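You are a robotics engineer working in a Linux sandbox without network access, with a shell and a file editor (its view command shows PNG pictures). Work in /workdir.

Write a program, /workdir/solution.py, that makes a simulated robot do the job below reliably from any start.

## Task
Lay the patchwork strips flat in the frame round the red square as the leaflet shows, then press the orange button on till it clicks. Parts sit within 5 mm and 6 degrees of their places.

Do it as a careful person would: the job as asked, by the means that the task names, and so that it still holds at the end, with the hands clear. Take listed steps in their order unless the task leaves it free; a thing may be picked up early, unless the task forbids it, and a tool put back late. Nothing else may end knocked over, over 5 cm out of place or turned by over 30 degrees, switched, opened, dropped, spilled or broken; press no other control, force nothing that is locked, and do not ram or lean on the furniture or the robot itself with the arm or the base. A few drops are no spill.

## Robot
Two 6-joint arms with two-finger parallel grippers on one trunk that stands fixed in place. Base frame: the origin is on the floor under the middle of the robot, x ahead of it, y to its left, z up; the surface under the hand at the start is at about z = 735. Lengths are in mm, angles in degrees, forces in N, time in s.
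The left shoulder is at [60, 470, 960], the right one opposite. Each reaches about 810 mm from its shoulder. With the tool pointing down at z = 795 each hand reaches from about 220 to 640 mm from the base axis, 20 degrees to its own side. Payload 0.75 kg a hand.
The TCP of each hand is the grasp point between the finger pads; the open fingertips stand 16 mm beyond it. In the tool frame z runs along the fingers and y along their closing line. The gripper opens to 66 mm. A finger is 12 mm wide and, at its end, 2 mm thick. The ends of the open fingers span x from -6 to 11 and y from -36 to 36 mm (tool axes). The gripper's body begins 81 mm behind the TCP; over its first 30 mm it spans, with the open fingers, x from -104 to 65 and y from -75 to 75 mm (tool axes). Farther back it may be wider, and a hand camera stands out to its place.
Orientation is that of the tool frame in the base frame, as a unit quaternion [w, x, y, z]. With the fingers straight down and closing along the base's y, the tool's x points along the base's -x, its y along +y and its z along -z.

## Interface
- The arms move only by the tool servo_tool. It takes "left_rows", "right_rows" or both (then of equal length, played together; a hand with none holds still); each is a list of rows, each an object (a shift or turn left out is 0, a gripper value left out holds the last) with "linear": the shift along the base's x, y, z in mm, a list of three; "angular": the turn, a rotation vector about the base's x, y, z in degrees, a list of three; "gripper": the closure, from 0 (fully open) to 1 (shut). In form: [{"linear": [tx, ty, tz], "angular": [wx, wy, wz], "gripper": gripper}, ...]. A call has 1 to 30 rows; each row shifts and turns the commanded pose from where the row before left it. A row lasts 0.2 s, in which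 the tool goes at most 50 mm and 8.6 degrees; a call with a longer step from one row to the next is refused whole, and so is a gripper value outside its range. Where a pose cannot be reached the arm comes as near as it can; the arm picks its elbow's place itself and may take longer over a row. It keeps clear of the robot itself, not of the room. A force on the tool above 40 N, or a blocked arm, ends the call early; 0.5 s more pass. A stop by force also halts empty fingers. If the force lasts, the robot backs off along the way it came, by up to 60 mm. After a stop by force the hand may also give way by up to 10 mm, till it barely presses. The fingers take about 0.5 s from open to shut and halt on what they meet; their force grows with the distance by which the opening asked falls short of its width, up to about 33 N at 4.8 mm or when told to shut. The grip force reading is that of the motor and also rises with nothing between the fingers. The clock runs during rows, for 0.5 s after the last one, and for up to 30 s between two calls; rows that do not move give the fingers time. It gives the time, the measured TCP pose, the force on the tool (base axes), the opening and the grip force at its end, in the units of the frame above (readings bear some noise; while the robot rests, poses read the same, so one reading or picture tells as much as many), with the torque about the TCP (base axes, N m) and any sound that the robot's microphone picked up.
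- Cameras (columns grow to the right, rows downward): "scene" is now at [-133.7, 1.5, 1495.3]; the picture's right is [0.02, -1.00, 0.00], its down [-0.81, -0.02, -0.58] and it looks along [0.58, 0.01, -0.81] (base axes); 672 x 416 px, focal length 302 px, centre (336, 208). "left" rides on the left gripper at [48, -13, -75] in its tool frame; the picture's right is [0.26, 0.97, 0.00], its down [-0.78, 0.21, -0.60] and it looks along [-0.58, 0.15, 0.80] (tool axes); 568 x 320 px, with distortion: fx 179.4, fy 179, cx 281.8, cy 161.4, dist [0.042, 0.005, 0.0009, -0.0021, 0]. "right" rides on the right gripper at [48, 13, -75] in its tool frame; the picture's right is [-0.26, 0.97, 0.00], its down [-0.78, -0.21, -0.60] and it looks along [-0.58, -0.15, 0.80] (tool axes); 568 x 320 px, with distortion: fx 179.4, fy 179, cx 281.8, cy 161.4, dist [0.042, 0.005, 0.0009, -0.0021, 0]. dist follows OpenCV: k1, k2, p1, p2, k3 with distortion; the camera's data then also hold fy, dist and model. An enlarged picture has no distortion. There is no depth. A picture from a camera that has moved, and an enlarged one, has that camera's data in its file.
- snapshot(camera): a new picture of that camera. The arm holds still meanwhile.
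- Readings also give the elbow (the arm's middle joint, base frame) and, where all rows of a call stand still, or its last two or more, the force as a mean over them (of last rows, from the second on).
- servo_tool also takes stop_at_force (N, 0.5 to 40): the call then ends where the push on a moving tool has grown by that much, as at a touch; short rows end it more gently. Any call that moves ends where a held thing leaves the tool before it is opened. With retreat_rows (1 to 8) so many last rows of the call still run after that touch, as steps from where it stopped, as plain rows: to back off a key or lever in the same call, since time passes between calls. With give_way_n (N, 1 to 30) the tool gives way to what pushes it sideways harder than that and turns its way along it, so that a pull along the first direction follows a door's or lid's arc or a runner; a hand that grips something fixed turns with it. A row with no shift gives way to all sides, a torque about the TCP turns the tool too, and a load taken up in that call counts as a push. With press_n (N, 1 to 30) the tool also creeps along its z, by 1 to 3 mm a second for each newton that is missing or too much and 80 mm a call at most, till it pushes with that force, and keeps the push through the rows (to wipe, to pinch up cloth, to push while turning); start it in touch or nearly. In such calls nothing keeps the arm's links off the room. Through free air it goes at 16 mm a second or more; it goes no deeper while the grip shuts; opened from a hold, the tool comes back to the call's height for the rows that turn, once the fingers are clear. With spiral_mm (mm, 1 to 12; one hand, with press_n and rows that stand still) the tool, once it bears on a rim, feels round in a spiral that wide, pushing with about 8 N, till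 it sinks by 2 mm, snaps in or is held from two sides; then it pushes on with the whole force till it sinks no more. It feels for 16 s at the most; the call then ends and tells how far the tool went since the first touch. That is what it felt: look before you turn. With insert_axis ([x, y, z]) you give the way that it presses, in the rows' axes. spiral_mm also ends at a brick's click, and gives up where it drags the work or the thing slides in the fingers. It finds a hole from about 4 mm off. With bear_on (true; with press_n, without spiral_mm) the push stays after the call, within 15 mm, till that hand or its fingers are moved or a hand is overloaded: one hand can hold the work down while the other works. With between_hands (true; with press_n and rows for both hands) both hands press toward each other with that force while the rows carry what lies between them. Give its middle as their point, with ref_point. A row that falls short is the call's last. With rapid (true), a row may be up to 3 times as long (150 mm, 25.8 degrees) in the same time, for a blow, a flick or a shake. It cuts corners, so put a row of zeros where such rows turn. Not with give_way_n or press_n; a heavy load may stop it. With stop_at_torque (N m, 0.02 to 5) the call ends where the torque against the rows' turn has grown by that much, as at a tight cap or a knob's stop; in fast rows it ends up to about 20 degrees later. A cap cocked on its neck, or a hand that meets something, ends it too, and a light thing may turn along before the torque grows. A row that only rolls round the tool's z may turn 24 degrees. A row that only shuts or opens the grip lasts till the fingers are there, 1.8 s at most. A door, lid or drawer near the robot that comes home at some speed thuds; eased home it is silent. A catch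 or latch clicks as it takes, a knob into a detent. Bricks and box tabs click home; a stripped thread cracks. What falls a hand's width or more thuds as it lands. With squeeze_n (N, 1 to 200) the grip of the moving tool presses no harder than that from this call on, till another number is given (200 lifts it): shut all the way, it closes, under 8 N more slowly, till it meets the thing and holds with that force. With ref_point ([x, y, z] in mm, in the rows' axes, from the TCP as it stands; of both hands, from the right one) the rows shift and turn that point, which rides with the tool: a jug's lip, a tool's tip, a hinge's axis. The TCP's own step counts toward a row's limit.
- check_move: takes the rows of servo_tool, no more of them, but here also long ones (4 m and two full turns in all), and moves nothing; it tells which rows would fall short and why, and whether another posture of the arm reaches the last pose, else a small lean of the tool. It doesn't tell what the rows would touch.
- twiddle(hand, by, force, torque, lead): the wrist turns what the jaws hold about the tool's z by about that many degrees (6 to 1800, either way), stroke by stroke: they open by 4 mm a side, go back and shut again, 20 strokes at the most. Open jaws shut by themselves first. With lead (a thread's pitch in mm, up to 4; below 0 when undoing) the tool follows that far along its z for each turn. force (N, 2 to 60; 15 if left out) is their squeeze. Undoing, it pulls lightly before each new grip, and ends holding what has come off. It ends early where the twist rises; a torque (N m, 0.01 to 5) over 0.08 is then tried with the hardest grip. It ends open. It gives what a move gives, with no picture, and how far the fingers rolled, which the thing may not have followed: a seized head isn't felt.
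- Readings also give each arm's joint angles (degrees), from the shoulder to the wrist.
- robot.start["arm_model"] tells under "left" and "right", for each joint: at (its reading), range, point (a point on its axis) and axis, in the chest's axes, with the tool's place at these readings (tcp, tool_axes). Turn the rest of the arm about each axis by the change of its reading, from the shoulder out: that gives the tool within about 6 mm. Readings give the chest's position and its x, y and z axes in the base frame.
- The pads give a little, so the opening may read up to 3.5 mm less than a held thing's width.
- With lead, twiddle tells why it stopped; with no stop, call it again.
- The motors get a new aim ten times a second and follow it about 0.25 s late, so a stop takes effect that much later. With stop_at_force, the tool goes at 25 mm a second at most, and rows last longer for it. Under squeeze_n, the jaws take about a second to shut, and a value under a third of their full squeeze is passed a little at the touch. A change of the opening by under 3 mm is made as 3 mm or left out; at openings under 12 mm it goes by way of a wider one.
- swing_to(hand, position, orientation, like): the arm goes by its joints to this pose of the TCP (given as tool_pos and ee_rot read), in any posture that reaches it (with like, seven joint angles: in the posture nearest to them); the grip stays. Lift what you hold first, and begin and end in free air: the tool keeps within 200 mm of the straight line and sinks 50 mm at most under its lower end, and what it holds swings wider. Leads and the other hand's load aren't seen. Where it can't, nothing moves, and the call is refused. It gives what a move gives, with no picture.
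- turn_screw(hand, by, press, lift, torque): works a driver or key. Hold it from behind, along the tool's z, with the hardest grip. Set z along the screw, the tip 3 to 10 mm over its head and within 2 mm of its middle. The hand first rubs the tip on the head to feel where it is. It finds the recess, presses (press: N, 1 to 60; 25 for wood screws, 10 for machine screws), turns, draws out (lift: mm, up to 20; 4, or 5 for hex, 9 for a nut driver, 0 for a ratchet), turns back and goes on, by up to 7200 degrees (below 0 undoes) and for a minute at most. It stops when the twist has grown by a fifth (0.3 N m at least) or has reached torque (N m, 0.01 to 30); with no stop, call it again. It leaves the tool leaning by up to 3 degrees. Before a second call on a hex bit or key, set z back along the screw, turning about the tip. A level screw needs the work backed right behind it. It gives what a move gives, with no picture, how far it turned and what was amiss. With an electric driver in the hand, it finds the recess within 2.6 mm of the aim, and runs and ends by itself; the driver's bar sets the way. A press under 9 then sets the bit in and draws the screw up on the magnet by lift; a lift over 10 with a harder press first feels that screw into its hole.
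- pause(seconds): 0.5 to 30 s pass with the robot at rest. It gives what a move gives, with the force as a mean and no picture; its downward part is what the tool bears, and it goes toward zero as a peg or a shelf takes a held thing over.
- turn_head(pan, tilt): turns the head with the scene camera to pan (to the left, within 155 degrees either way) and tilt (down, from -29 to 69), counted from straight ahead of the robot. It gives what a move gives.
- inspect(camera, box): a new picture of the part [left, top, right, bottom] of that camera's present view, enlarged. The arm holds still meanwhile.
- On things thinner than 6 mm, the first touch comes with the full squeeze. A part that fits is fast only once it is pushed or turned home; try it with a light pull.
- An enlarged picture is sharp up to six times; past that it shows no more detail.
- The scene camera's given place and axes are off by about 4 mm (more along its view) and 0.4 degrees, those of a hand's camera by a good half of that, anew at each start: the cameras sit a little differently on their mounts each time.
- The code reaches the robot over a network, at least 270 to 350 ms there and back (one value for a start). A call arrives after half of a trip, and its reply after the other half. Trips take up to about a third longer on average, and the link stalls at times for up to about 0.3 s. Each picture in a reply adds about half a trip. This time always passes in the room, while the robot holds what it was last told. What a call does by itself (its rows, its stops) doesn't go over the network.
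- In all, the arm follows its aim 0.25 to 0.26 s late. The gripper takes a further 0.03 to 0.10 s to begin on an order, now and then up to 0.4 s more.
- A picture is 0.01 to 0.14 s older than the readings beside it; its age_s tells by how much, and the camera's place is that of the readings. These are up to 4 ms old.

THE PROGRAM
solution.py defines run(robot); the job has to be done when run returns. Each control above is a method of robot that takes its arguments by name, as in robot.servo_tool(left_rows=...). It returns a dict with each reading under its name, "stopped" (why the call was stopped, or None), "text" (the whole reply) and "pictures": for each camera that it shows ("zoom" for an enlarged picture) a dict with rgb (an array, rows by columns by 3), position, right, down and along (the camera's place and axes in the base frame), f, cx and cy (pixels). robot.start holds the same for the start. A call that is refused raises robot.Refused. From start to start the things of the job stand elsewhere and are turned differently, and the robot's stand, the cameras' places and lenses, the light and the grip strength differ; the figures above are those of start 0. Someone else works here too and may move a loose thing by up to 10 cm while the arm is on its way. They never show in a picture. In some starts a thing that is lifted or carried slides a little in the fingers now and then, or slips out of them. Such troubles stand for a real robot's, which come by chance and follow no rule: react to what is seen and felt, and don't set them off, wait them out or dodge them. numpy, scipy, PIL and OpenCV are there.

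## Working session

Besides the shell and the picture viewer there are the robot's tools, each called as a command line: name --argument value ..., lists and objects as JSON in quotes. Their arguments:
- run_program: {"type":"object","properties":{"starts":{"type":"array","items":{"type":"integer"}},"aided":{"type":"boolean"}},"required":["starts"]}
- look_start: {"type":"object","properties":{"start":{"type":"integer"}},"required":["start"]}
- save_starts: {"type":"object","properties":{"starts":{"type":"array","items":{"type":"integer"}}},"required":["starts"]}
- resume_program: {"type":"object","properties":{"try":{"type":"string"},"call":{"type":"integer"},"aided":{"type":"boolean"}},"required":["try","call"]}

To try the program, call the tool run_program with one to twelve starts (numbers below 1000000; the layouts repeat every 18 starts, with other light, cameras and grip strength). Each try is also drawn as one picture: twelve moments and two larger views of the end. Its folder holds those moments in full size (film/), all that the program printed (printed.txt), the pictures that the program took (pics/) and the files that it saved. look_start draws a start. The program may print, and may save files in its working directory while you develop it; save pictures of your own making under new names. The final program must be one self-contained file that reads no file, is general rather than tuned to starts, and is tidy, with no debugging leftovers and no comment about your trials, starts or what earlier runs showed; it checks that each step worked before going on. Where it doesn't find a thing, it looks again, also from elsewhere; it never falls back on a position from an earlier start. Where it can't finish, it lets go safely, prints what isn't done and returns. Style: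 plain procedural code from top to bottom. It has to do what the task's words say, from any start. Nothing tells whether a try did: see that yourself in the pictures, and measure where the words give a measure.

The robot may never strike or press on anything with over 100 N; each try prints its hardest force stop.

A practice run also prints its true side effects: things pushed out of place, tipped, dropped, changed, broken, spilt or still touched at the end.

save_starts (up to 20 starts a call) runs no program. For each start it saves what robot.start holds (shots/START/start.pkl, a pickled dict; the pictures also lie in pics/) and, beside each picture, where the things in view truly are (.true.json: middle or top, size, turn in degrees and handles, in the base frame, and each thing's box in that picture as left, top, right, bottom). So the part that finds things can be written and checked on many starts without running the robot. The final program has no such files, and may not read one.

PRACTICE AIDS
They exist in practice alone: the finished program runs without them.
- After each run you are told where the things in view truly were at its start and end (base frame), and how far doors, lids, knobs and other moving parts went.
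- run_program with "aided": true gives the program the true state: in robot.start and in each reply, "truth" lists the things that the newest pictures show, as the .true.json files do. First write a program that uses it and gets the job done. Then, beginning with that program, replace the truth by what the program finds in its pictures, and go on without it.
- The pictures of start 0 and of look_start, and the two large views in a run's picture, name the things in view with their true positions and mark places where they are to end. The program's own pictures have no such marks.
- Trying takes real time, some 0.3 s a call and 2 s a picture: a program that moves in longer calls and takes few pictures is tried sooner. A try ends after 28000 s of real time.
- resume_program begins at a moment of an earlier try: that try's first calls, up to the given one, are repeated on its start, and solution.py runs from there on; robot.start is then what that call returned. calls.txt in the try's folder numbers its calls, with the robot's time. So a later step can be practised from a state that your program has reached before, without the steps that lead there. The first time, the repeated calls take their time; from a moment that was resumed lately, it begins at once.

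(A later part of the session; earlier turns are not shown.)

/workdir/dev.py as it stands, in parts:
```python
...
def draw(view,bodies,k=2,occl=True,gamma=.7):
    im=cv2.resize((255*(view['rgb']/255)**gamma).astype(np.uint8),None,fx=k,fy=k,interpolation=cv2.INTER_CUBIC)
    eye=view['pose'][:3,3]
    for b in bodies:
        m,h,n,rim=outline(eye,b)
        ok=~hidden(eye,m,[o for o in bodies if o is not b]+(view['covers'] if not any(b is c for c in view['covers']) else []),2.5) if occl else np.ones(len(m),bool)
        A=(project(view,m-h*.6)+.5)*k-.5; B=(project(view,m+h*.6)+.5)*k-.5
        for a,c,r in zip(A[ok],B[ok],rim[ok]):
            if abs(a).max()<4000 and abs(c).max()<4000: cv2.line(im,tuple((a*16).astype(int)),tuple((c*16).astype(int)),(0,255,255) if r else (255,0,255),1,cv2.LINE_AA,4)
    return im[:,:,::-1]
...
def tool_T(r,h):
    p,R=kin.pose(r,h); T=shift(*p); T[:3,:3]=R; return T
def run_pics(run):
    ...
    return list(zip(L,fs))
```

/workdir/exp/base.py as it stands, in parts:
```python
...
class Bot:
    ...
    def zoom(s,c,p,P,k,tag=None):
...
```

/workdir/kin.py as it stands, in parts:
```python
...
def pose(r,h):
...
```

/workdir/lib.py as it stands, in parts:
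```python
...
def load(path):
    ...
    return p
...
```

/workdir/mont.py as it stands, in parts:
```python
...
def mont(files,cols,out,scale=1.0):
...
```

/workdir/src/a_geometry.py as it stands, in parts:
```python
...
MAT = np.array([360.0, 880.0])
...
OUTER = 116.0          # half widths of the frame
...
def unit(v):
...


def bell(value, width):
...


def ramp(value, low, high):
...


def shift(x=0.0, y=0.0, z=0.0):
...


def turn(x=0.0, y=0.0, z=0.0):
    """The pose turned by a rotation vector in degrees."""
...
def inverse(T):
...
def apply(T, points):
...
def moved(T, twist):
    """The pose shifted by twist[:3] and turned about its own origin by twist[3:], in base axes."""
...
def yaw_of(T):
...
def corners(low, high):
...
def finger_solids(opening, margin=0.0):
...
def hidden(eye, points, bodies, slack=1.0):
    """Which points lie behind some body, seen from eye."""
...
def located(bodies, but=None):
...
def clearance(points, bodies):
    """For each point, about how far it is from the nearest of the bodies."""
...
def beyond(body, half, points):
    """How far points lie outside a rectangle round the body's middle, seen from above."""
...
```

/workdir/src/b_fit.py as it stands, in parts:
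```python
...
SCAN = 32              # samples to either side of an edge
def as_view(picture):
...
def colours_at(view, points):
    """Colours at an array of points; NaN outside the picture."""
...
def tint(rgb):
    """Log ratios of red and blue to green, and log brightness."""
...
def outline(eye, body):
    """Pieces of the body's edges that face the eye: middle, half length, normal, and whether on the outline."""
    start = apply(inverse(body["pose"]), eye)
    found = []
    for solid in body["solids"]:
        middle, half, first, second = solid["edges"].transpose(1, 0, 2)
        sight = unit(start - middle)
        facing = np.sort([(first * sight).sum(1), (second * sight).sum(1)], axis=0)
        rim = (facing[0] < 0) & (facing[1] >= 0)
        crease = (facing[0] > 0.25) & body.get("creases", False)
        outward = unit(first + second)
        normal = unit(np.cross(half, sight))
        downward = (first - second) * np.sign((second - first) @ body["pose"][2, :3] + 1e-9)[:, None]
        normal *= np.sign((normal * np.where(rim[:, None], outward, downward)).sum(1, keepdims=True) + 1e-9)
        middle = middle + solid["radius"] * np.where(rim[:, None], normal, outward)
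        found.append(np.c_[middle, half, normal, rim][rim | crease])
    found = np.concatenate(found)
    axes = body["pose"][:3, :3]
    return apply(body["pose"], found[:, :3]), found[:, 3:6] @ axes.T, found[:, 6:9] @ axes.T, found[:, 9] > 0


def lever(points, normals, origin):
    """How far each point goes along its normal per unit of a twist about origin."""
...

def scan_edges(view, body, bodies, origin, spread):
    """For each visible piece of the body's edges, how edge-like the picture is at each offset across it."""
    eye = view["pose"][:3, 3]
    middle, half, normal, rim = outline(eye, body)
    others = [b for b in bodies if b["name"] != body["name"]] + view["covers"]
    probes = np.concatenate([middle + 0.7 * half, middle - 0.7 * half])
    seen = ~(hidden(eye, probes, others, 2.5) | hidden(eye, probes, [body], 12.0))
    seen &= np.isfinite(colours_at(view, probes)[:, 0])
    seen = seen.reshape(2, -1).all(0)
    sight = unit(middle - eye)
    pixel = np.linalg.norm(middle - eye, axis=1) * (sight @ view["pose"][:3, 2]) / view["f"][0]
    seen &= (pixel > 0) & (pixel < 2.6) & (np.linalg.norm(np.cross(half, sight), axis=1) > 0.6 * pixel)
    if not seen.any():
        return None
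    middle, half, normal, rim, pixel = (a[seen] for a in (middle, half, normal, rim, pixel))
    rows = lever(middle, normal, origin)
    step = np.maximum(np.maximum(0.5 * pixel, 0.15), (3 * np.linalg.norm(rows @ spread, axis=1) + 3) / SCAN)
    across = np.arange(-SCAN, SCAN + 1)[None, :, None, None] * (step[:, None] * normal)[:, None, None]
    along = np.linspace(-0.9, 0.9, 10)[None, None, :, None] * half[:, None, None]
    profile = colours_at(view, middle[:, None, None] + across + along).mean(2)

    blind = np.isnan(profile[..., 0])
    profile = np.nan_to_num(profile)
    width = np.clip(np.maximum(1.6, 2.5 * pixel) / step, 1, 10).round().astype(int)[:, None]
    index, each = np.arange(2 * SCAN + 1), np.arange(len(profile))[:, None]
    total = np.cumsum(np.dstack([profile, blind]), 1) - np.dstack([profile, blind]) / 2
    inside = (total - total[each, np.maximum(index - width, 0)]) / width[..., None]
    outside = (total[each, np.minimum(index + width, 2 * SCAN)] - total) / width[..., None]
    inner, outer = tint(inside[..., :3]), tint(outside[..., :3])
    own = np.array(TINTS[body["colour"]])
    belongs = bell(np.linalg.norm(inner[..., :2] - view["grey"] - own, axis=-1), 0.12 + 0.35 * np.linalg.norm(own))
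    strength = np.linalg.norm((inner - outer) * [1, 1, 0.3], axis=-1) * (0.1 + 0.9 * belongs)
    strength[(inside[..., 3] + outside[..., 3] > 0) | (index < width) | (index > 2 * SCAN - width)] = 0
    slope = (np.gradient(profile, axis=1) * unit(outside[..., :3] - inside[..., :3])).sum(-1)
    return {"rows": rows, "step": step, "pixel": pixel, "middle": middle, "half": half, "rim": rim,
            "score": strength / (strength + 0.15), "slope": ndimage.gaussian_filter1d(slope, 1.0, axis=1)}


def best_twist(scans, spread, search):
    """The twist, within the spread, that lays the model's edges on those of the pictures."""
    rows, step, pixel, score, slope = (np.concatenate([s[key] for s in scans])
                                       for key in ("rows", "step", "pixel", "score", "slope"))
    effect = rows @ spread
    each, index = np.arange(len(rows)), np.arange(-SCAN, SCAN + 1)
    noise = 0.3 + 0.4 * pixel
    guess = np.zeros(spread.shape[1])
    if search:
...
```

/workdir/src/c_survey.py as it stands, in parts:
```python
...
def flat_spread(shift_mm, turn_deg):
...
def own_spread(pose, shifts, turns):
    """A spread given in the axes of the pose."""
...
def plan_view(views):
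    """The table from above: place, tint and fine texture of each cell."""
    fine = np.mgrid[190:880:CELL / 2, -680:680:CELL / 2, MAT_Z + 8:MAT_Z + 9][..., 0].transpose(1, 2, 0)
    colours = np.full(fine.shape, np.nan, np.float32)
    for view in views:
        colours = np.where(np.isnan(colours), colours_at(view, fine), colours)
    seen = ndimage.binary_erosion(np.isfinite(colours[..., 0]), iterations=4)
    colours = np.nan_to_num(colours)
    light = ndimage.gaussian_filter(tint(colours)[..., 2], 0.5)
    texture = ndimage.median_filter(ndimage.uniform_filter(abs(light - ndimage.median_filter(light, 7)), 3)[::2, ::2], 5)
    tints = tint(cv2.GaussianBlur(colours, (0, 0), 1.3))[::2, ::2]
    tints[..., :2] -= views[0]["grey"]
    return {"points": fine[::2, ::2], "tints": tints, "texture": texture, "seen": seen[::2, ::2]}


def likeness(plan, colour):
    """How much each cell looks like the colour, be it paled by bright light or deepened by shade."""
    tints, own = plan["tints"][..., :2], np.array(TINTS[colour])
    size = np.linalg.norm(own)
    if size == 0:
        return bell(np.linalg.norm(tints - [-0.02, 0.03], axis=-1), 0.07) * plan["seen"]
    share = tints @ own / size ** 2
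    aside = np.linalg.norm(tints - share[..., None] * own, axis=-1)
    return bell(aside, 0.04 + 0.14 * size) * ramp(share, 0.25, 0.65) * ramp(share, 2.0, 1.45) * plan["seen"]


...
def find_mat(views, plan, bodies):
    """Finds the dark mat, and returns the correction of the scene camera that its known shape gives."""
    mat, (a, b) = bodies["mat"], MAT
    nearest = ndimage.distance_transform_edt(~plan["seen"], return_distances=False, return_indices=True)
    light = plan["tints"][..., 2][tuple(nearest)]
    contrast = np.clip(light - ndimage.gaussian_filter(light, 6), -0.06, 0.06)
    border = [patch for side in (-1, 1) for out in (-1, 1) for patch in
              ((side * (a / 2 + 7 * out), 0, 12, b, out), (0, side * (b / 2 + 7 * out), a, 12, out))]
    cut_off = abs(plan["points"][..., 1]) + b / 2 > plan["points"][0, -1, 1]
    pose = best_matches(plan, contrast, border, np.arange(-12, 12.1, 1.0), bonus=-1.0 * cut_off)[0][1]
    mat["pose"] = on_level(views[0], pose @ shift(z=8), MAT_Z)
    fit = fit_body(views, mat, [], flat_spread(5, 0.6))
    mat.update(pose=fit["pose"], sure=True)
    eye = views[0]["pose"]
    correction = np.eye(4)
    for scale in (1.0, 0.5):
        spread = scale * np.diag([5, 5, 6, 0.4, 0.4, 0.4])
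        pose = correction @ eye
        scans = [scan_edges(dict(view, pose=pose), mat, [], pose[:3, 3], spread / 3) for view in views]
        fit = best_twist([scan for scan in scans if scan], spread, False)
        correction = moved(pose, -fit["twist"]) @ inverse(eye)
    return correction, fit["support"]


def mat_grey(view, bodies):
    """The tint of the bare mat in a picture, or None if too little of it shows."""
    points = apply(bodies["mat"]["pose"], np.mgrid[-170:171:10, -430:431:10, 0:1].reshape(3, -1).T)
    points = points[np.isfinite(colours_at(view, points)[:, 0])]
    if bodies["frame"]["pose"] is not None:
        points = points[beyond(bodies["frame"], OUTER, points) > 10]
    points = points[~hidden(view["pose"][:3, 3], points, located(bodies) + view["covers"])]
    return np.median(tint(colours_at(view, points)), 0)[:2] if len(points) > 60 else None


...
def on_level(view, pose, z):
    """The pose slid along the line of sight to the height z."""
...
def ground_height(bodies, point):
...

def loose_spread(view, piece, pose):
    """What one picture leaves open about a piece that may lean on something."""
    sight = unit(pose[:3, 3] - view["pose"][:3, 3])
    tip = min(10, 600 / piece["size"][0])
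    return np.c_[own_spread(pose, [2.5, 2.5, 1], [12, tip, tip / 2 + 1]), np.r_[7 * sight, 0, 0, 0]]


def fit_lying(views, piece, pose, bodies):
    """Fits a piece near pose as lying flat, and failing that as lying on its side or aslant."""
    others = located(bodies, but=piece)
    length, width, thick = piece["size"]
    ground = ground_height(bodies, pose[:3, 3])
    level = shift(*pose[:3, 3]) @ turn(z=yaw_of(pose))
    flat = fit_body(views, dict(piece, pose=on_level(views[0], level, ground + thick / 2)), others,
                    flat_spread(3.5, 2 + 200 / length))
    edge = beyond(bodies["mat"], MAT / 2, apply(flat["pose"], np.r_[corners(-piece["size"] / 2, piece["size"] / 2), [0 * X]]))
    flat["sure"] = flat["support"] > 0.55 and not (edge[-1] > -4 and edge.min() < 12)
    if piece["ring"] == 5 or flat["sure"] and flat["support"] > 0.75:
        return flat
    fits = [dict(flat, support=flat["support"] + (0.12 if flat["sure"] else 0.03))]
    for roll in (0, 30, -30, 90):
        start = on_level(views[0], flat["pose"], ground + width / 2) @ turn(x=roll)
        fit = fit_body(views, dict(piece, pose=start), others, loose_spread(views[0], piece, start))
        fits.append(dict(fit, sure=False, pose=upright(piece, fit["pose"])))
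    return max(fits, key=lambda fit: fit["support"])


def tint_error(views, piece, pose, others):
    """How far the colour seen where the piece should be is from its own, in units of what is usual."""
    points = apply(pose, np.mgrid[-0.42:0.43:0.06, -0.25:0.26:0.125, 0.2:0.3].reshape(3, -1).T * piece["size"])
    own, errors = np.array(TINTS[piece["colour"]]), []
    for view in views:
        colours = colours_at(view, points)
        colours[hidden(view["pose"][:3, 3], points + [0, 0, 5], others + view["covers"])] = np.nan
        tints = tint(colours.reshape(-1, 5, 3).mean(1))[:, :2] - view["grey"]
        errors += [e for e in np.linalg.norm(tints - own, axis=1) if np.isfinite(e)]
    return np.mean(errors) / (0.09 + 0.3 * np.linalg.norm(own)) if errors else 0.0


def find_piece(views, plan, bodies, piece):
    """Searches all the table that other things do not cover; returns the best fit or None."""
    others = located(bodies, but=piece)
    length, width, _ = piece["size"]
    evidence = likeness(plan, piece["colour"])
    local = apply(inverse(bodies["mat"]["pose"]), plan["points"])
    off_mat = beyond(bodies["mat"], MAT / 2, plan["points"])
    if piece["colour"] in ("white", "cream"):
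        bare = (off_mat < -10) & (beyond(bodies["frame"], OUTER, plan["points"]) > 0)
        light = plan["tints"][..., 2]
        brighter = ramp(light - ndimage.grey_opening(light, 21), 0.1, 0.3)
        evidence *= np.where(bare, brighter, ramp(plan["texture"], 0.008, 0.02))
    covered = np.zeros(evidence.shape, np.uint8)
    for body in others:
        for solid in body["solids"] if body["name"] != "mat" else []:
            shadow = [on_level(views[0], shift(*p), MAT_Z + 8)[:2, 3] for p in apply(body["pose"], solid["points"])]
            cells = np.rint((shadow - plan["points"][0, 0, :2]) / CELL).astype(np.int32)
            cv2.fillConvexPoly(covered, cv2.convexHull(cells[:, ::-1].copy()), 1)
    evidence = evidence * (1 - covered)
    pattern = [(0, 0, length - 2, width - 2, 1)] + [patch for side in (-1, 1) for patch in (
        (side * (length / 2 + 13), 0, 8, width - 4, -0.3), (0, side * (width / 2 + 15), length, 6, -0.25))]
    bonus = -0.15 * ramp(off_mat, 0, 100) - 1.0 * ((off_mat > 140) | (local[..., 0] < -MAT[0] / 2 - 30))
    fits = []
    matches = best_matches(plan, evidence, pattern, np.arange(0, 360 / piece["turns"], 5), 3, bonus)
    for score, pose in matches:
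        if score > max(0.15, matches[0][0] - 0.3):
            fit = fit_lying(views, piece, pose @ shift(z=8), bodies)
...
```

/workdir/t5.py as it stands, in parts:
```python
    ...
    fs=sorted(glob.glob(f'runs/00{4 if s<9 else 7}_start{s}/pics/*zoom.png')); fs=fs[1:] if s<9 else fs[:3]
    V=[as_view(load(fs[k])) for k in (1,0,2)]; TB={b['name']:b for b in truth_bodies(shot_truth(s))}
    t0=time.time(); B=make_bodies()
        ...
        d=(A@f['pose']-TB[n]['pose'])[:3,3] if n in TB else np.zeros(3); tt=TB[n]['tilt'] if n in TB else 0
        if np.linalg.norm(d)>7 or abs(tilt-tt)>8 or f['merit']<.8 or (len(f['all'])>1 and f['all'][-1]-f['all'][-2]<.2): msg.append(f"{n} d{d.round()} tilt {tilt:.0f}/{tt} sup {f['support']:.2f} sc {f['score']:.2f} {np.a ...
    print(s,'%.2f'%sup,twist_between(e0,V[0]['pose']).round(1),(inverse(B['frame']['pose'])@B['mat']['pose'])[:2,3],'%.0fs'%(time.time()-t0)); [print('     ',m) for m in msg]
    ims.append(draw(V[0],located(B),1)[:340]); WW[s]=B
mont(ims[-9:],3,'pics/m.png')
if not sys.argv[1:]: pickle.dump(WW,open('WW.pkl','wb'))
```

```bash
cd /workdir && python3 - <<'E'
s=open('src/b_fit.py').read()
s=s[:s.index('def best_twist')]
s=s.replace('''def scan_edges(view, body, bodies, origin, spread):''','''def scan_edges(view, body, spread, bodies, origin, scale):''')
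s=s.replace('''    rows = lever(middle, normal, origin)
    step = np.maximum(np.maximum(0.5 * pixel, 0.15), (3 * np.linalg.norm(rows @ spread, axis=1) + 3) / SCAN)
''','''    effect = lever(middle, normal, origin) @ spread
    step = np.maximum(np.maximum(0.5 * pixel, 0.15), (3 * scale * np.linalg.norm(effect, axis=1) + 3) / SCAN)
''').replace('"rows": rows','"effect": effect')
s=s.replace('''    seen = ~(hidden(eye, probes, others, 2.5) | hidden(eye, probes, [body], 12.0))
    seen &= np.isfinite(colours_at(view, probes)[:, 0])
''','''    seen = np.isfinite(colours_at(view, probes)[:, 0])
    if seen.any():
        seen &= ~(hidden(eye, probes, others, 2.5) | hidden(eye, probes, [body], 12.0))
''')
s+='''def search_edges(effect, step, score):
    """A rough guess at the unknowns, by trying many at random, six unknowns at a time."""
    random, guess = np.random.default_rng(0), np.zeros(effect.shape[1])
    for first in range(0, len(guess), 6):
        part = effect[:, first:first + 6]
        each = np.flatnonzero(abs(part).sum(1) > 0)
        if len(each) == 0:
            continue
        tries = random.normal(size=(3000, part.shape[1]))
        tries[:1000] *= 0.4
        for blur, scatter in ((3.0, 0.3), (2.0, 0.15), (1.2, 0.07), (0.8, 0.03), (0.6, 0.0)):
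            smooth = ndimage.gaussian_filter1d(score ** 2, blur, axis=1)
            at = np.rint((effect[each] @ guess + tries @ part[each].T) / step[each]).astype(int) + SCAN
            merit = smooth[each, np.clip(at, 0, 2 * SCAN)].mean(1) * np.exp(-0.008 * (tries ** 2).sum(1))
            best = tries[np.argsort(-merit)[:40]]
            tries = np.r_[best, np.repeat(best, 25, 0) + scatter * random.normal(size=(1000, part.shape[1]))]
        guess[first:first + 6] = best[0]
    return guess


def match_edges(scans, start, search):
    """The unknowns that lay the models' edges on those of the pictures, and how well each edge agrees."""
    effect, step, pixel, score, slope = (np.concatenate([s[key] for s in scans])
                                         for key in ("effect", "step", "pixel", "score", "slope"))
    each, index = np.arange(len(step)), np.arange(-SCAN, SCAN + 1)
    noise = 0.3 + 0.4 * pixel
    change = search_edges(effect, step, score) if search else 0 * start
    for window in (3.0, 2.0, 1.5):
        gap = (index * step[:, None] - (effect @ change)[:, None]) / noise[:, None]
        peak = np.argmax(score * bell(gap, 2.5 * window), 1)
        near = bell(index + SCAN - peak[:, None], 2.5) * np.maximum(slope, 1e-3) ** 2
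        offset = step * (near @ index) / near.sum(1)
        for _ in range(4):
            trust = ramp(score[each, peak], 0, 0.4) ** 2
            trust /= (1 + ((offset - effect @ change) / (window * noise)) ** 2) ** 2
            weighted = effect.T * trust / noise ** 2 / 3
            change = np.linalg.solve(weighted @ effect + np.eye(len(start)), weighted @ offset - start)
    return start + change, trust


def about(origin, twist):
    """The motion that a twist about origin makes."""
    return moved(shift(*origin), twist) @ shift(*-origin)


def fit_edges(links, bodies, origin):
    """Fits unknowns of unit spread to pictures.

    A link (view, body, spread) says that in this view the body is off by the twist spread @ unknowns about
    origin. Returns the unknowns and, for each link, how well each visible edge agrees (0 to 1).
    """
    unknowns = np.zeros(links[0][2].shape[1])
    for scale in (1.0, 0.4):
        scans = []
        for view, body, spread in links:
            back = inverse(about(origin, spread @ unknowns))
            covers = [dict(cover, pose=back @ cover["pose"]) for cover in view["covers"]]
            scans.append(scan_edges(dict(view, pose=back @ view["pose"], covers=covers), body, spread,
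                                    bodies, origin, scale))
        if not any(scans):
            return 0 * unknowns, [np.zeros(0) for _ in links]
        unknowns, trust = match_edges([scan for scan in scans if scan], unknowns, scale == 1.0)
    return unknowns, np.split(trust, np.cumsum([len(scan["step"]) if scan else 0 for scan in scans])[:-1])


def support(trusts):
    """The share of the visible edges that agree."""
    return np.concatenate(trusts).sum() / max(sum(map(len, trusts)), 4)


def fit_body(views, body, bodies, spread):
    """Where the body truly lies, near its supposed pose."""
    unknowns, trusts = fit_edges([(view, body, spread) for view in views], bodies, body["pose"][:3, 3])
    return {"pose": moved(body["pose"], spread @ unknowns), "support": support(trusts)}
'''
s=s.replace('''"pixel": pixel, "middle": middle, "half": half, "rim": rim,
            "score": strength / (strength + 0.15), "slope"''','''"pixel": pixel, "score": strength / (strength + 0.15),
            "slope"''').replace('''    middle, half, normal, rim, pixel = (a[seen] for a in (middle, half, normal, rim, pixel))''','''    middle, half, normal, pixel = (a[seen] for a in (middle, half, normal, pixel))''').replace("middle, half, normal, rim = outline","middle, half, normal = outline")
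s=s.replace('''found.append(np.c_[middle, half, normal, rim][rim | crease])''','''found.append(np.c_[middle, half, normal][rim | crease])''').replace(''', found[:, 9] > 0''','').replace('''middle, half length, normal, and whether on the outline.''','''middle, half length and normal of each.''')
open('src/b_fit.py','w').write(s)

s=open('src/c_survey.py').read()
a=s.index('    eye = views[0]["pose"]\n'); b=s.index('def mat_grey')
s=s[:a]+'''    eye, spread = views[0]["pose"][:3, 3], np.diag([4, 4, 5, 0.3, 0.3, 0.3])
    slide = np.array([np.r_[twist[:3] + np.cross(np.radians(twist[3:]), eye - mat["pose"][:3, 3]), twist[3:]]
                      for twist in flat_spread(2, 0.2)]).T
    unknowns, trusts = fit_edges([(view, mat, np.c_[-spread, slide]) for view in views], [], eye)
    mat["pose"] = about(eye, slide @ unknowns[6:]) @ mat["pose"]
    return about(eye, spread @ unknowns[:6]), support(trusts)


'''+s[b:]
a=s.index('def loose_spread'); b=s.index('def tint_error')
s=s[:a]+'''def loose_spread(view, piece, pose):
    """What one picture leaves open about a piece that may lean on something."""
    tip = min(8, 450 / piece["size"][0])
    spread = own_spread(pose, [2.5, 2.5, 0], [10, tip, tip / 2 + 1])
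    spread[:3, 2] = 5 * unit(pose[:3, 3] - view["pose"][:3, 3])
    return spread


def corners_of(piece, pose):
    return apply(pose, corners(-piece["size"] / 2, piece["size"] / 2))


def lies_level(bodies, piece, pose):
    """Whether a piece can lie flat there, and does not hang over the mat's edge or reach into something."""
    edge = beyond(bodies["mat"], MAT / 2, np.r_[corners_of(piece, pose), [pose[:3, 3]]])
    rim = np.mgrid[-0.5:0.51:0.05, -0.5:0.51:0.5, -0.4:-0.3].reshape(3, -1).T * (piece["size"] - 1)
    tipping = edge[-1] > -4 and edge.min() < 3
    return not tipping and clearance(apply(pose, rim), located(bodies, but=piece)).min() > -2.5


def fit_lying(views, piece, pose, bodies):
    """Fits a piece near pose as lying flat, and failing that as lying aslant."""
    others = located(bodies, but=piece)
    length, _, thick = piece["size"]
    level = shift(*pose[:3, 3]) @ turn(z=yaw_of(pose))
    level = on_level(views[0], level, ground_height(bodies, pose[:3, 3]) + thick / 2)
    flat = fit_body(views, dict(piece, pose=level), others,
                    own_spread(level, [4.5, 3, 0], [0, 0, 2 + 200 / length]))
    flat["sure"] = flat["support"] > 0.55 and lies_level(bodies, piece, flat["pose"])
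    if flat["sure"] or piece["ring"] == 5:
        return flat
    start = on_level(views[0], flat["pose"], level[2, 3] + 4)
    return dict(fit_body(views, dict(piece, pose=start), others, loose_spread(views[0], piece, start)), sure=False)


'''+s[b:]
s=s.replace('''        brighter = ramp(light - ndimage.grey_opening(light, 21), 0.1, 0.3)
        evidence *= np.where(bare, brighter, ramp(plan["texture"], 0.008, 0.02))
''','''        usual = light
        for blur in (12, 8, 8):
            plain = bare & (covered == 0) & (light < usual + 0.12)
            usual = ndimage.gaussian_filter(light * plain, blur) / (ndimage.gaussian_filter(1.0 * plain, blur) + 1e-9)
        evidence *= np.where(bare, ramp(light - usual, 0.15, 0.4), ramp(plan["texture"], 0.008, 0.02))
''').replace("(off_mat < -10)","(off_mat < -7)").replace("tints - [-0.02, 0.03], axis=-1), 0.07)","tints, axis=-1), 0.11)")
a=s.index('    covered = np.zeros'); b=s.index('    evidence = evidence * (1 - covered)')
cov=s[a:b]; s=s[:a]+s[b:]
s=s.replace('    if piece["colour"] in ("white", "cream"):\n',cov+'    if piece["colour"] in ("white", "cream"):\n')
open('src/c_survey.py','w').write(s)
s=open('dev.py').read()
s=s.replace("m,h,n,rim=outline(eye,b)","m,h,n=outline(eye,b); rim=np.ones(len(m),bool)")
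open('dev.py','w').write(s)
s=open('t5.py').read()
s=s.replace("or abs(tilt-tt)>8","or abs(tilt-tt)>12 or (f['sure'] and tt>2)").replace("tilt {tilt:.0f}/{tt}","tilt {tilt:.0f}/{tt} {f['sure']}").replace("for k in (1,0,2)","for k in (0,2,1)").replace("draw(V[0]","draw(V[2]").replace("if not sys.argv[1:]: pickle.dump(WW,open('WW.pkl','wb'))","for s in WW: pickle.dump(WW[s],open(f'shots/{s}/W.pkl','wb'))").replace("WW[s]=B","WW[s]=(B,V[0]['pose'],g)")
open('t5.py','w').write(s)
E
export OMP_NUM_THREADS=1 OPENBLAS_NUM_THREADS=1; (python3 t5.py 0 1 2 3 4 5 6 7 8 > /tmp/a.txt 2>&1 &  python3 t5.py 9 10 11 12 13 14 15 16 17 > /tmp/b.txt 2>&1; wait; cat /tmp/a.txt /tmp/b.txt)
```

```text
0 0.51 [-3.9  0.9 -2.3 -0.  -0.3 -0.1] [-35.34  -0.07] 19s
      blue 80 d[11.  4. -6.] tilt 20/19 False sup 0.95 sc 0.68 [0.44 0.49 1.18]
1 0.79 [-2.3 -0.1 -0.6  0.  -0.2 -0. ] [-35.63  -0.4 ] 18s
      teal 160 d[ 3.  2. -5.] tilt 0/10 True sup 0.57 sc 0.94 [1.]
2 0.61 [-6.5 -0.6 -1.9  0.1 -0.5 -0.1] [-35.09  -1.74] 18s
3 0.76 [-3.1 -3.7  1.8  0.2 -0.2 -0.1] [-35.58  -1.69] 19s
4 0.75 [-10.5   0.8   4.2   0.1  -0.3   0.1] [-35.97  -0.65] 18s
5 0.83 [ 2.6  0.3 -4.7 -0.1 -0.  -0.1] [-35.88   0.7 ] 19s
      green 100 d[-7.  2.  0.] tilt 19/22 False sup 0.66 sc 0.97 [1.06]
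      orange 26 MISSING
      white 140 d[ 3. 17.  5.] tilt 2/0 False sup 0.14 sc 0.83 [0.38 0.46 0.51]
6 0.62 [-1.1  0.4 -2.7 -0.  -0.2 -0. ] [-35.05   1.13] 20s
7 0.70 [-4.5  0.9 -0.7 -0.  -0.3 -0.1] [-34.98  -1.26] 16s
      blue 140 d[-3.  2. -2.] tilt 0/90 True sup 0.55 sc 0.96 [1.]
8 0.71 [-2.4 -0.4 -5.2  0.1 -0.3  0. ] [-34.47  -0.54] 14s
9 0.78 [ 0.3 -2.3  3.   0.1  0.1  0. ] [-35.68  -1.29] 20s
      blue 140 d[-9.  1. -2.] tilt 1/5 False sup 0.69 sc 0.98 [1.13]
10 0.67 [-3.5  1.5 -1.5 -0.1 -0.2 -0.1] [-35.11  -0.83] 19s
      green 100 d[ 1. -1.  1.] tilt 9/90 False sup 0.58 sc 0.96 [0.99]
11 0.68 [-4.2  0.6  0.2 -0.  -0.2  0. ] [-35.14   1.49] 18s
      purple 180 d[0. 0. 0.] tilt 54/0 False sup 0.79 sc 0.95 [0.7  0.77 1.17]
      cream 180 d[-2.  3.  0.] tilt 0/0 True sup 0.57 sc 0.56 [0.56 0.6  0.68]
12 0.84 [-2.2  1.   1.4  0.  -0.1 -0. ] [-35.41  -0.18] 21s
      cream 80 d[-1. -1. -0.] tilt 0/0 True sup 0.77 sc 0.84 [1.03 1.14]
13 0.74 [-1.4 -0.1 -0.   0.  -0.1 -0. ] [-34.31  -0.66] 20s
14 0.75 [-10.2  -3.6   3.2   0.1  -0.3   0. ] [-35.86  -0.66] 19s
15 0.63 [ 0.5 -0.9 -3.8 -0.  -0.1 -0. ] [-35.71  -0.89] 19s
16 0.69 [-0.6  0.6 -4.6  0.  -0.2  0. ] [-35.7   -0.55] 16s
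17 0.81 [-0.8 -0.8  0.7  0.  -0.   0. ] [-35.72  -1.24] 15s
      pink 60 d[-0. -1. -0.] tilt 7/90 False sup 0.71 sc 0.96 [1.1]
      white 140 d[104. 568.   6.] tilt 38/0 False sup 0.59 sc 0.78 [0.75 0.83 0.97]
```

```bash
cd /workdir && cat > t6.py <<'E'
from dev import *
import dev
ims=[]
_bm=dev.best_matches
def bm(plan,ev,*a,**k):
    r=_bm(plan,ev,*a,**k); im=np.dstack([ev*255]*3).astype(np.uint8)
    for sc,p in r: c=((p[:2,3]-plan['points'][0,0,:2])/CELL).astype(int); cv2.circle(im,(int(c[1]),int(c[0])),3,(0,0,255),-1); print('   ',round(sc,2),p[:2,3])
    ims.append(im[::-1,::-1].copy()); return r
dev.best_matches=bm
_fl=dev.fit_lying
def fl(V,p,pose,B):
    f=_fl(V,p,pose,B); print('      sup %.2f te %.2f'%(f['support'],tint_error(V,p,f['pose'],located(B,but=p))),f['sure']); return f
dev.fit_lying=fl
for s,n in [(17,'white 140'),(5,'white 140'),(4,'white 140'),(11,'cream 180'),(12,'cream 80'),(7,'cream 80')]:
    fs=sorted(glob.glob(f'runs/00{4 if s<9 else 7}_start{s}/pics/*zoom.png')); fs=fs[1:] if s<9 else fs[:3]
    B,P,g=pickle.load(open(f'shots/{s}/W.pkl','rb'))
    V=[dict(as_view(load(fs[k])),pose=P,grey=g) for k in (0,2,1)]
    print(s,n); plan=plan_view(V); find_piece(V,plan,B,B[n+' mm strip'])
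    ims.append(np.dstack([np.clip(plan['texture']*8000,0,255)]*3).astype(np.uint8)[::-1,::-1].copy())
mont(ims,4,'pics/m.png',.9)
E
python3 t6.py
```

```text
17 white 140
    0.85 [357.5 275. ]
    0.78 [440.  277.5]
    0.73 [362.5 252.5]
      sup 0.33 te 0.08 False
      sup 0.59 te 0.05 False
      sup 0.48 te 0.05 False
5 white 140
    0.82 [ 287.5 -212.5]
    0.82 [ 285.  -422.5]
    0.79 [287.5 265. ]
      sup 0.14 te 0.20 False
      sup 0.07 te 0.34 False
      sup 0.11 te 0.60 False
4 white 140
    0.81 [367.5 222.5]
    0.7 [ 300.  -187.5]
    0.68 [367.5 200. ]
      sup 0.51 te 0.18 False
      sup 0.81 te 0.19 True
      sup 0.48 te 0.09 False
11 cream 180
    0.56 [562.5 350. ]
    0.45 [540.  352.5]
    0.36 [512.5 352.5]
      sup 0.57 te 0.89 True
      sup 0.54 te 0.81 False
      sup 0.43 te 1.03 False
12 cream 80
    0.84 [ 307.5 -350. ]
    0.55 [ 317.5 -330. ]
    0.53 [ 292.5 -367.5]
      sup 0.77 te 0.22 True
      sup 0.78 te 0.10 False
7 cream 80
    0.94 [ 510. -465.]
    0.6 [ 525.  -447.5]
    0.54 [ 495.  -482.5]
      sup 0.62 te 0.20 False
```

View /workdir/pics/m.png

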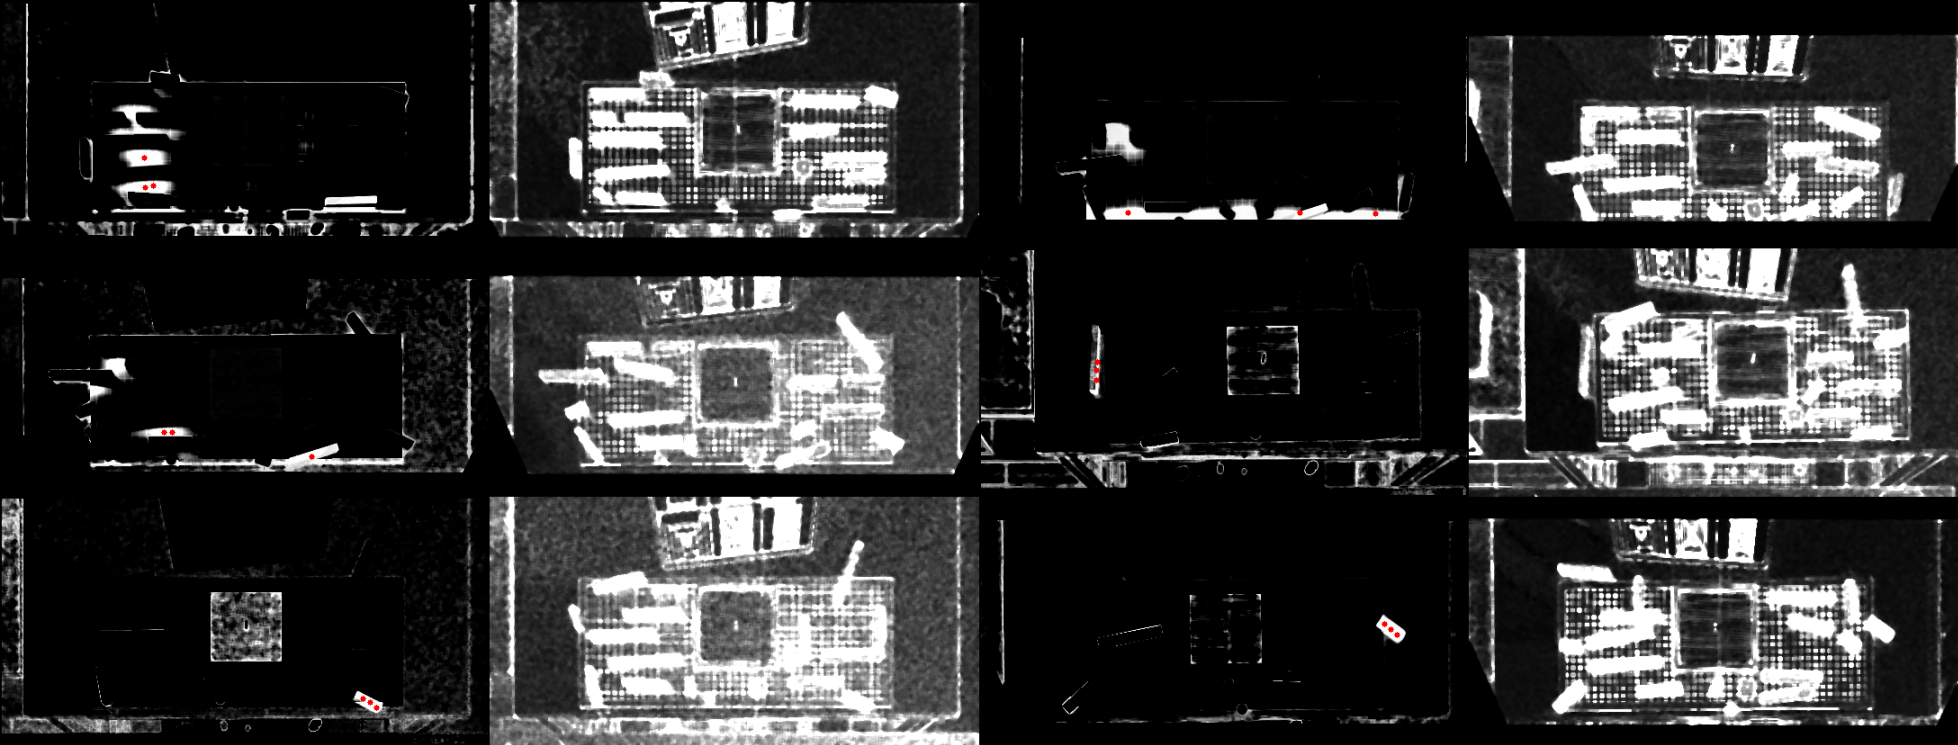

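```bash
cd /workdir && python3 - <<'E'
s=open('src/c_survey.py').read()
a=s.index('        usual = light\n'); b=s.index('    evidence = evidence * (1 - covered)')
s=s[:a]+'''        plain = bare & plan["seen"] & ~ndimage.binary_dilation(covered, iterations=4)
        usual = ndimage.median_filter(filled(light, plain), footprint=np.indices((41, 41)).__mod__(5).sum(0) == 0)
        evidence *= np.where(bare, ramp(light - usual, 0.15, 0.4) * (0.5 + 0.5 * plan["texture"]), plan["texture"])
'''.replace("np.indices((41, 41)).__mod__(5).sum(0)","(np.indices((41, 41)) % 5).sum(0)")+s[b:]
s=s.replace('''    nearest = ndimage.distance_transform_edt(~plan["seen"], return_distances=False, return_indices=True)
    light = plan["tints"][..., 2][tuple(nearest)]
''','''    light = filled(plan["tints"][..., 2], plan["seen"])
''')
s=s.replace('''def likeness(plan''','''def filled(values, known):
    """The values, with the nearest known one in each cell that is not known."""
    return values[tuple(ndimage.distance_transform_edt(~known, return_distances=False, return_indices=True))]


def likeness(plan''')
s=s.replace('''    texture = ndimage.median_filter(ndimage.uniform_filter(abs(light - ndimage.median_filter(light, 7)), 3)[::2, ::2], 5)
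''','''    detail = ndimage.uniform_filter(abs(light - ndimage.median_filter(light, 7)), 3)
    detail = ndimage.median_filter(detail[::2, ::2], 5)
    grain = np.percentile(detail[seen[::2, ::2]], 25)
    texture = ramp(detail, 0.002 + 1.3 * grain, 0.008 + 2 * grain)
''')
s=s.replace('flat["support"] > 0.55 and lies','flat["support"] > 0.62 and lies')
open('src/c_survey.py','w').write(s)
E
sed -i "s/plan\['texture'\]\*8000/plan['texture']*255/" t6.py; python3 t6.py
```

```text
17 white 140
    0.72 [ 322.5 -297.5]
    0.5 [ 312.5 -252.5]
    0.46 [ 280. -205.]
      sup 0.90 te 0.23 True
      sup 0.55 te 0.21 False
      sup 0.16 te 0.52 False
5 white 140
    0.76 [ 285.  -227.5]
    0.67 [ 292.5 -250. ]
    0.49 [ 302.5 -270. ]
      sup 0.75 te 0.15 True
      sup 0.65 te 0.17 True
      sup 0.58 te 0.16 False
4 white 140
    0.76 [ 300.  -187.5]
    0.68 [ 290. -145.]
    0.59 [ 287.5 -167.5]
      sup 0.81 te 0.19 True
      sup 0.48 te 0.24 False
      sup 0.59 te 0.13 False
11 cream 180
    0.57 [562.5 350. ]
    0.45 [540.  352.5]
    0.43 [ 567.5 -200. ]
      sup 0.58 te 0.89 False
      sup 0.54 te 0.81 False
      sup 0.46 te 0.52 False
12 cream 80
    0.84 [ 307.5 -350. ]
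    0.56 [ 292.5 -367.5]
    0.54 [ 317.5 -330. ]
      sup 0.77 te 0.22 True
      sup 0.49 te 0.40 False
      sup 0.78 te 0.10 False
7 cream 80
    0.92 [ 510. -465.]
    0.58 [ 525.  -447.5]
    0.53 [ 495.  -482.5]
      sup 0.62 te 0.20 False
```

View /workdir/pics/m.png

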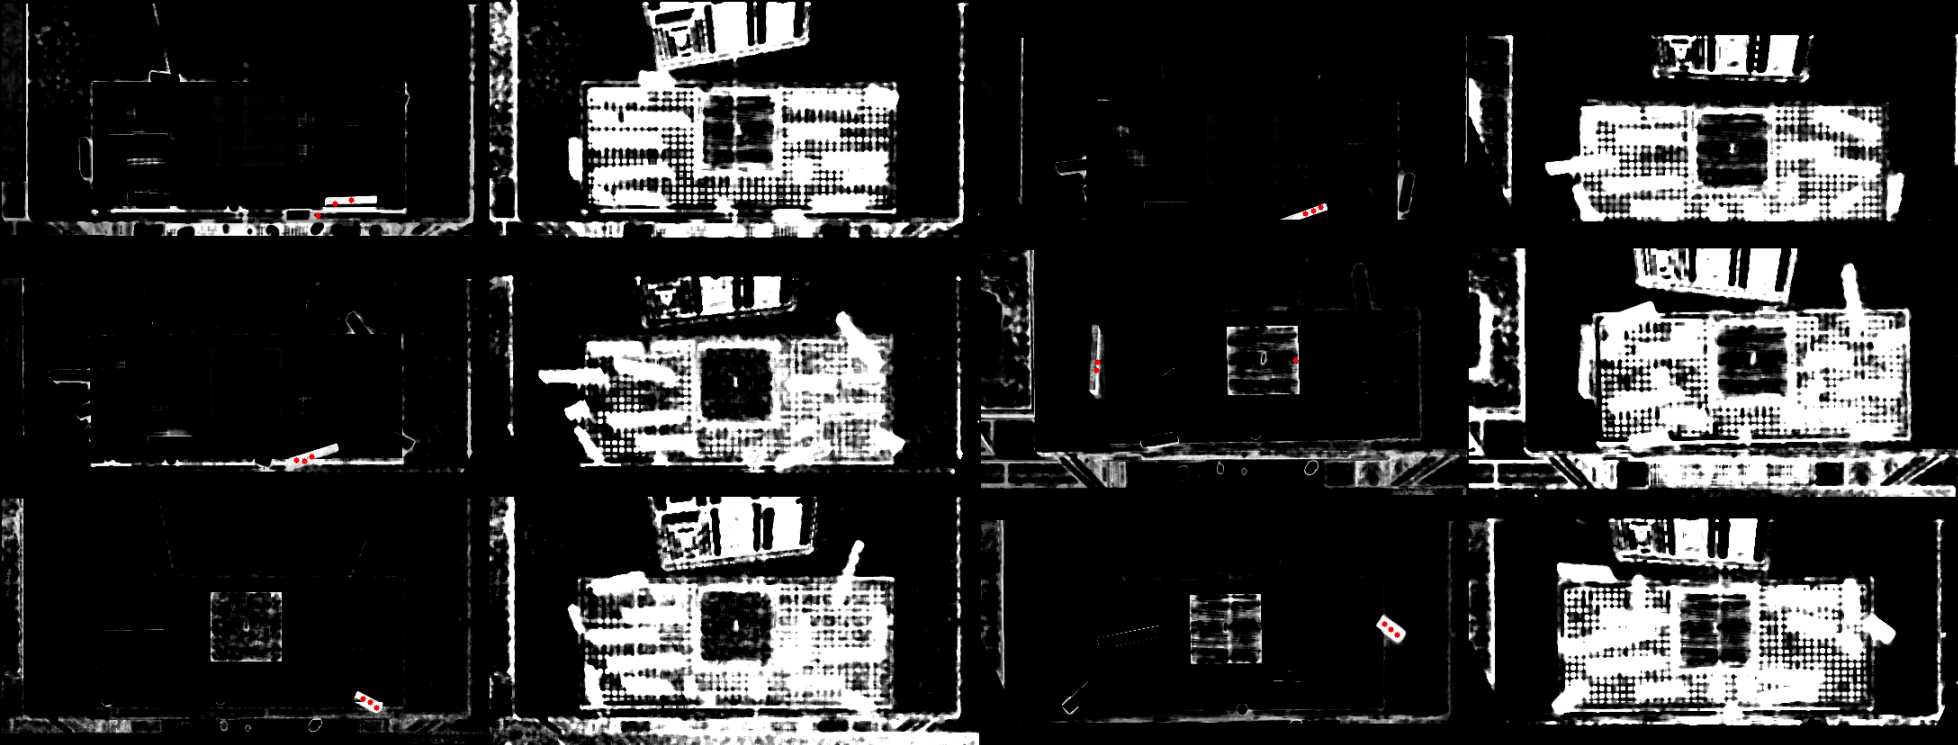

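```bash
cd /workdir && python3 - <<'E'
s=open('src/c_survey.py').read()
s=s.replace("texture = ramp(detail, 0.002 + 1.3 * grain, 0.008 + 2 * grain)","texture = (detail - 1.3 * grain) / (0.006 + 0.7 * grain)")
s=s.replace('''        bare = (off_mat < -7) & (beyond(bodies["frame"], OUTER, plan["points"]) > 0)
''','''        on_wood = beyond(bodies["frame"], OUTER, plan["points"]) < 0
        bare = (off_mat < -7) & ~on_wood
        woven = ramp(plan["texture"] - on_wood, 0.3, 1.3)
''').replace('''(0.5 + 0.5 * plan["texture"]), plan["texture"])''','''(0.5 + 0.5 * woven), woven)''')
open('src/c_survey.py','w').write(s)
E
cat > t4.py <<'E'
from dev import *
ims=[]
for s in range(9,18):
    R=run_pics(f'runs/007_start{s}')
    for h in ('left','right'):
        l=[(e,as_view(load(f))) for e,f in R if e['kw']['camera']==h]
        links=[]
        for e,v in l:
            v['pose']=inverse(tool_T(e['last'],h))@v['pose']; v['grey']=np.median(tint(v['rgb']).reshape(-1,3),0)[:2]
            S=finger_solids(e['last'][h+'_opening'])[:2]
            for q in S: q['edges']=q['edges'][q['edges'][:,0,2]>-5]
            links.append((v,dict(name='f',colour='grey',pose=np.eye(4),solids=S),-np.diag([2.5,2.5,2.5,0,0,0])[:,:3]))
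        for v,_,_ in links: v['pose']=links[0][0]['pose']
        out=[]
        for sub in (links,links[:3],links[3:6],links[5:]):
            u,t=fit_edges(sub,[],np.zeros(3)); out+=[(2.5*u).round(1),round(support(t),2)]
        print(s,h,*out)
        if s in(9,12,14): ims.append(draw(dict(v,pose=shift(*out[0])@v['pose']),[links[-1][1]],2)[140:560,200:860])
mont(ims,3,'pics/m.png')
E
python3 t4.py
```

```text
9 left [-0.4 -0.2 -2.4] 0.9 [-0.4 -0.1 -2.4] 0.86 [-0.4 -0.2 -2.4] 0.93 [-0.5 -0.2 -2.3] 0.9
9 right [ 1.9  1.  -5. ] 0.92 [ 1.9  1.  -4.8] 0.95 [ 1.9  1.  -4.9] 0.86 [ 1.9  1.  -4.8] 0.94
10 left [ 2.6 -1.4 -3.8] 0.95 [ 2.6 -1.3 -3.7] 0.96 [ 2.6 -1.3 -3.6] 0.95 [ 2.6 -1.4 -3.6] 0.95
10 right [-0.2 -1.3  0.3] 0.93 [-0.2 -1.3  0.3] 0.94 [-0.2 -1.4  0.3] 0.91 [-0.2 -1.3  0.3] 0.94
11 left [ 3.7  2.2 -1.7] 0.89 [ 3.7  2.2 -1.6] 0.88 [ 3.7  2.2 -1.6] 0.87 [ 3.7  2.2 -1.6] 0.86
11 right [-2.7  1.3 -0.5] 0.86 [-2.7  1.3 -0.5] 0.89 [-2.7  1.4 -0.6] 0.77 [-2.7  1.4 -0.4] 0.92
12 left [-0.5 -1.9  0.2] 0.89 [-0.5 -1.8  0.2] 0.86 [-0.6 -1.9  0.2] 0.9 [-0.5 -1.9  0.2] 0.89
12 right [-3.6 -1.2  5.8] 0.85 [-3.5 -1.2  5.5] 0.9 [-3.6 -1.2  5.4] 0.71 [-3.6 -1.2  5.7] 0.86
13 left [ 1.   1.6 -0.3] 0.92 [ 1.   1.6 -0.4] 0.89 [ 0.9  1.6 -0.3] 0.93 [ 1.   1.6 -0.3] 0.94
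13 right [-0.7 -0.1  2. ] 0.82 [-0.7 -0.1  1.8] 0.87 [-0.6 -0.2  1.8] 0.7 [-0.6 -0.1  2.1] 0.84
14 left [ 0.2 -1.4  0.6] 0.89 [ 0.2 -1.4  0.6] 0.85 [ 0.2 -1.4  0.6] 0.9 [ 0.2 -1.4  0.6] 0.94
14 right [ 1.6  1.2 -0.3] 0.94 [ 1.6  1.1 -0.3] 0.94 [ 1.6  1.2 -0.4] 0.95 [ 1.6  1.2 -0.2] 0.93
15 left [-0.4 -2.3  0.8] 0.91 [-0.3 -2.3  0.7] 0.89 [-0.4 -2.3  0.7] 0.92 [-0.4 -2.3  0.7] 0.93
15 right [-0.8 -0.9 -1.1] 0.9 [-0.8 -0.9 -1.2] 0.93 [-0.8 -0.9 -1.2] 0.83 [-0.9 -0.9 -0.9] 0.86
16 left [0.2 2.7 2.6] 0.93 [0.3 2.7 2.5] 0.94 [0.3 2.7 2.5] 0.91 [0.3 2.7 2.6] 0.93
16 right [ 3.   0.6 -3.2] 0.89 [ 3.   0.6 -3.1] 0.91 [ 2.9  0.6 -3.1] 0.82 [ 3.   0.7 -3.1] 0.9
17 left [ 3.  -1.2 -2.7] 0.89 [ 3.  -1.1 -2.6] 0.89 [ 3.  -1.1 -2.6] 0.89 [ 3.  -1.2 -2.6] 0.88
17 right [-2.3  2.2  0.8] 0.91 [-2.3  2.2  0.8] 0.93 [-2.3  2.2  0.8] 0.86 [-2.3  2.2  0.8] 0.93
```

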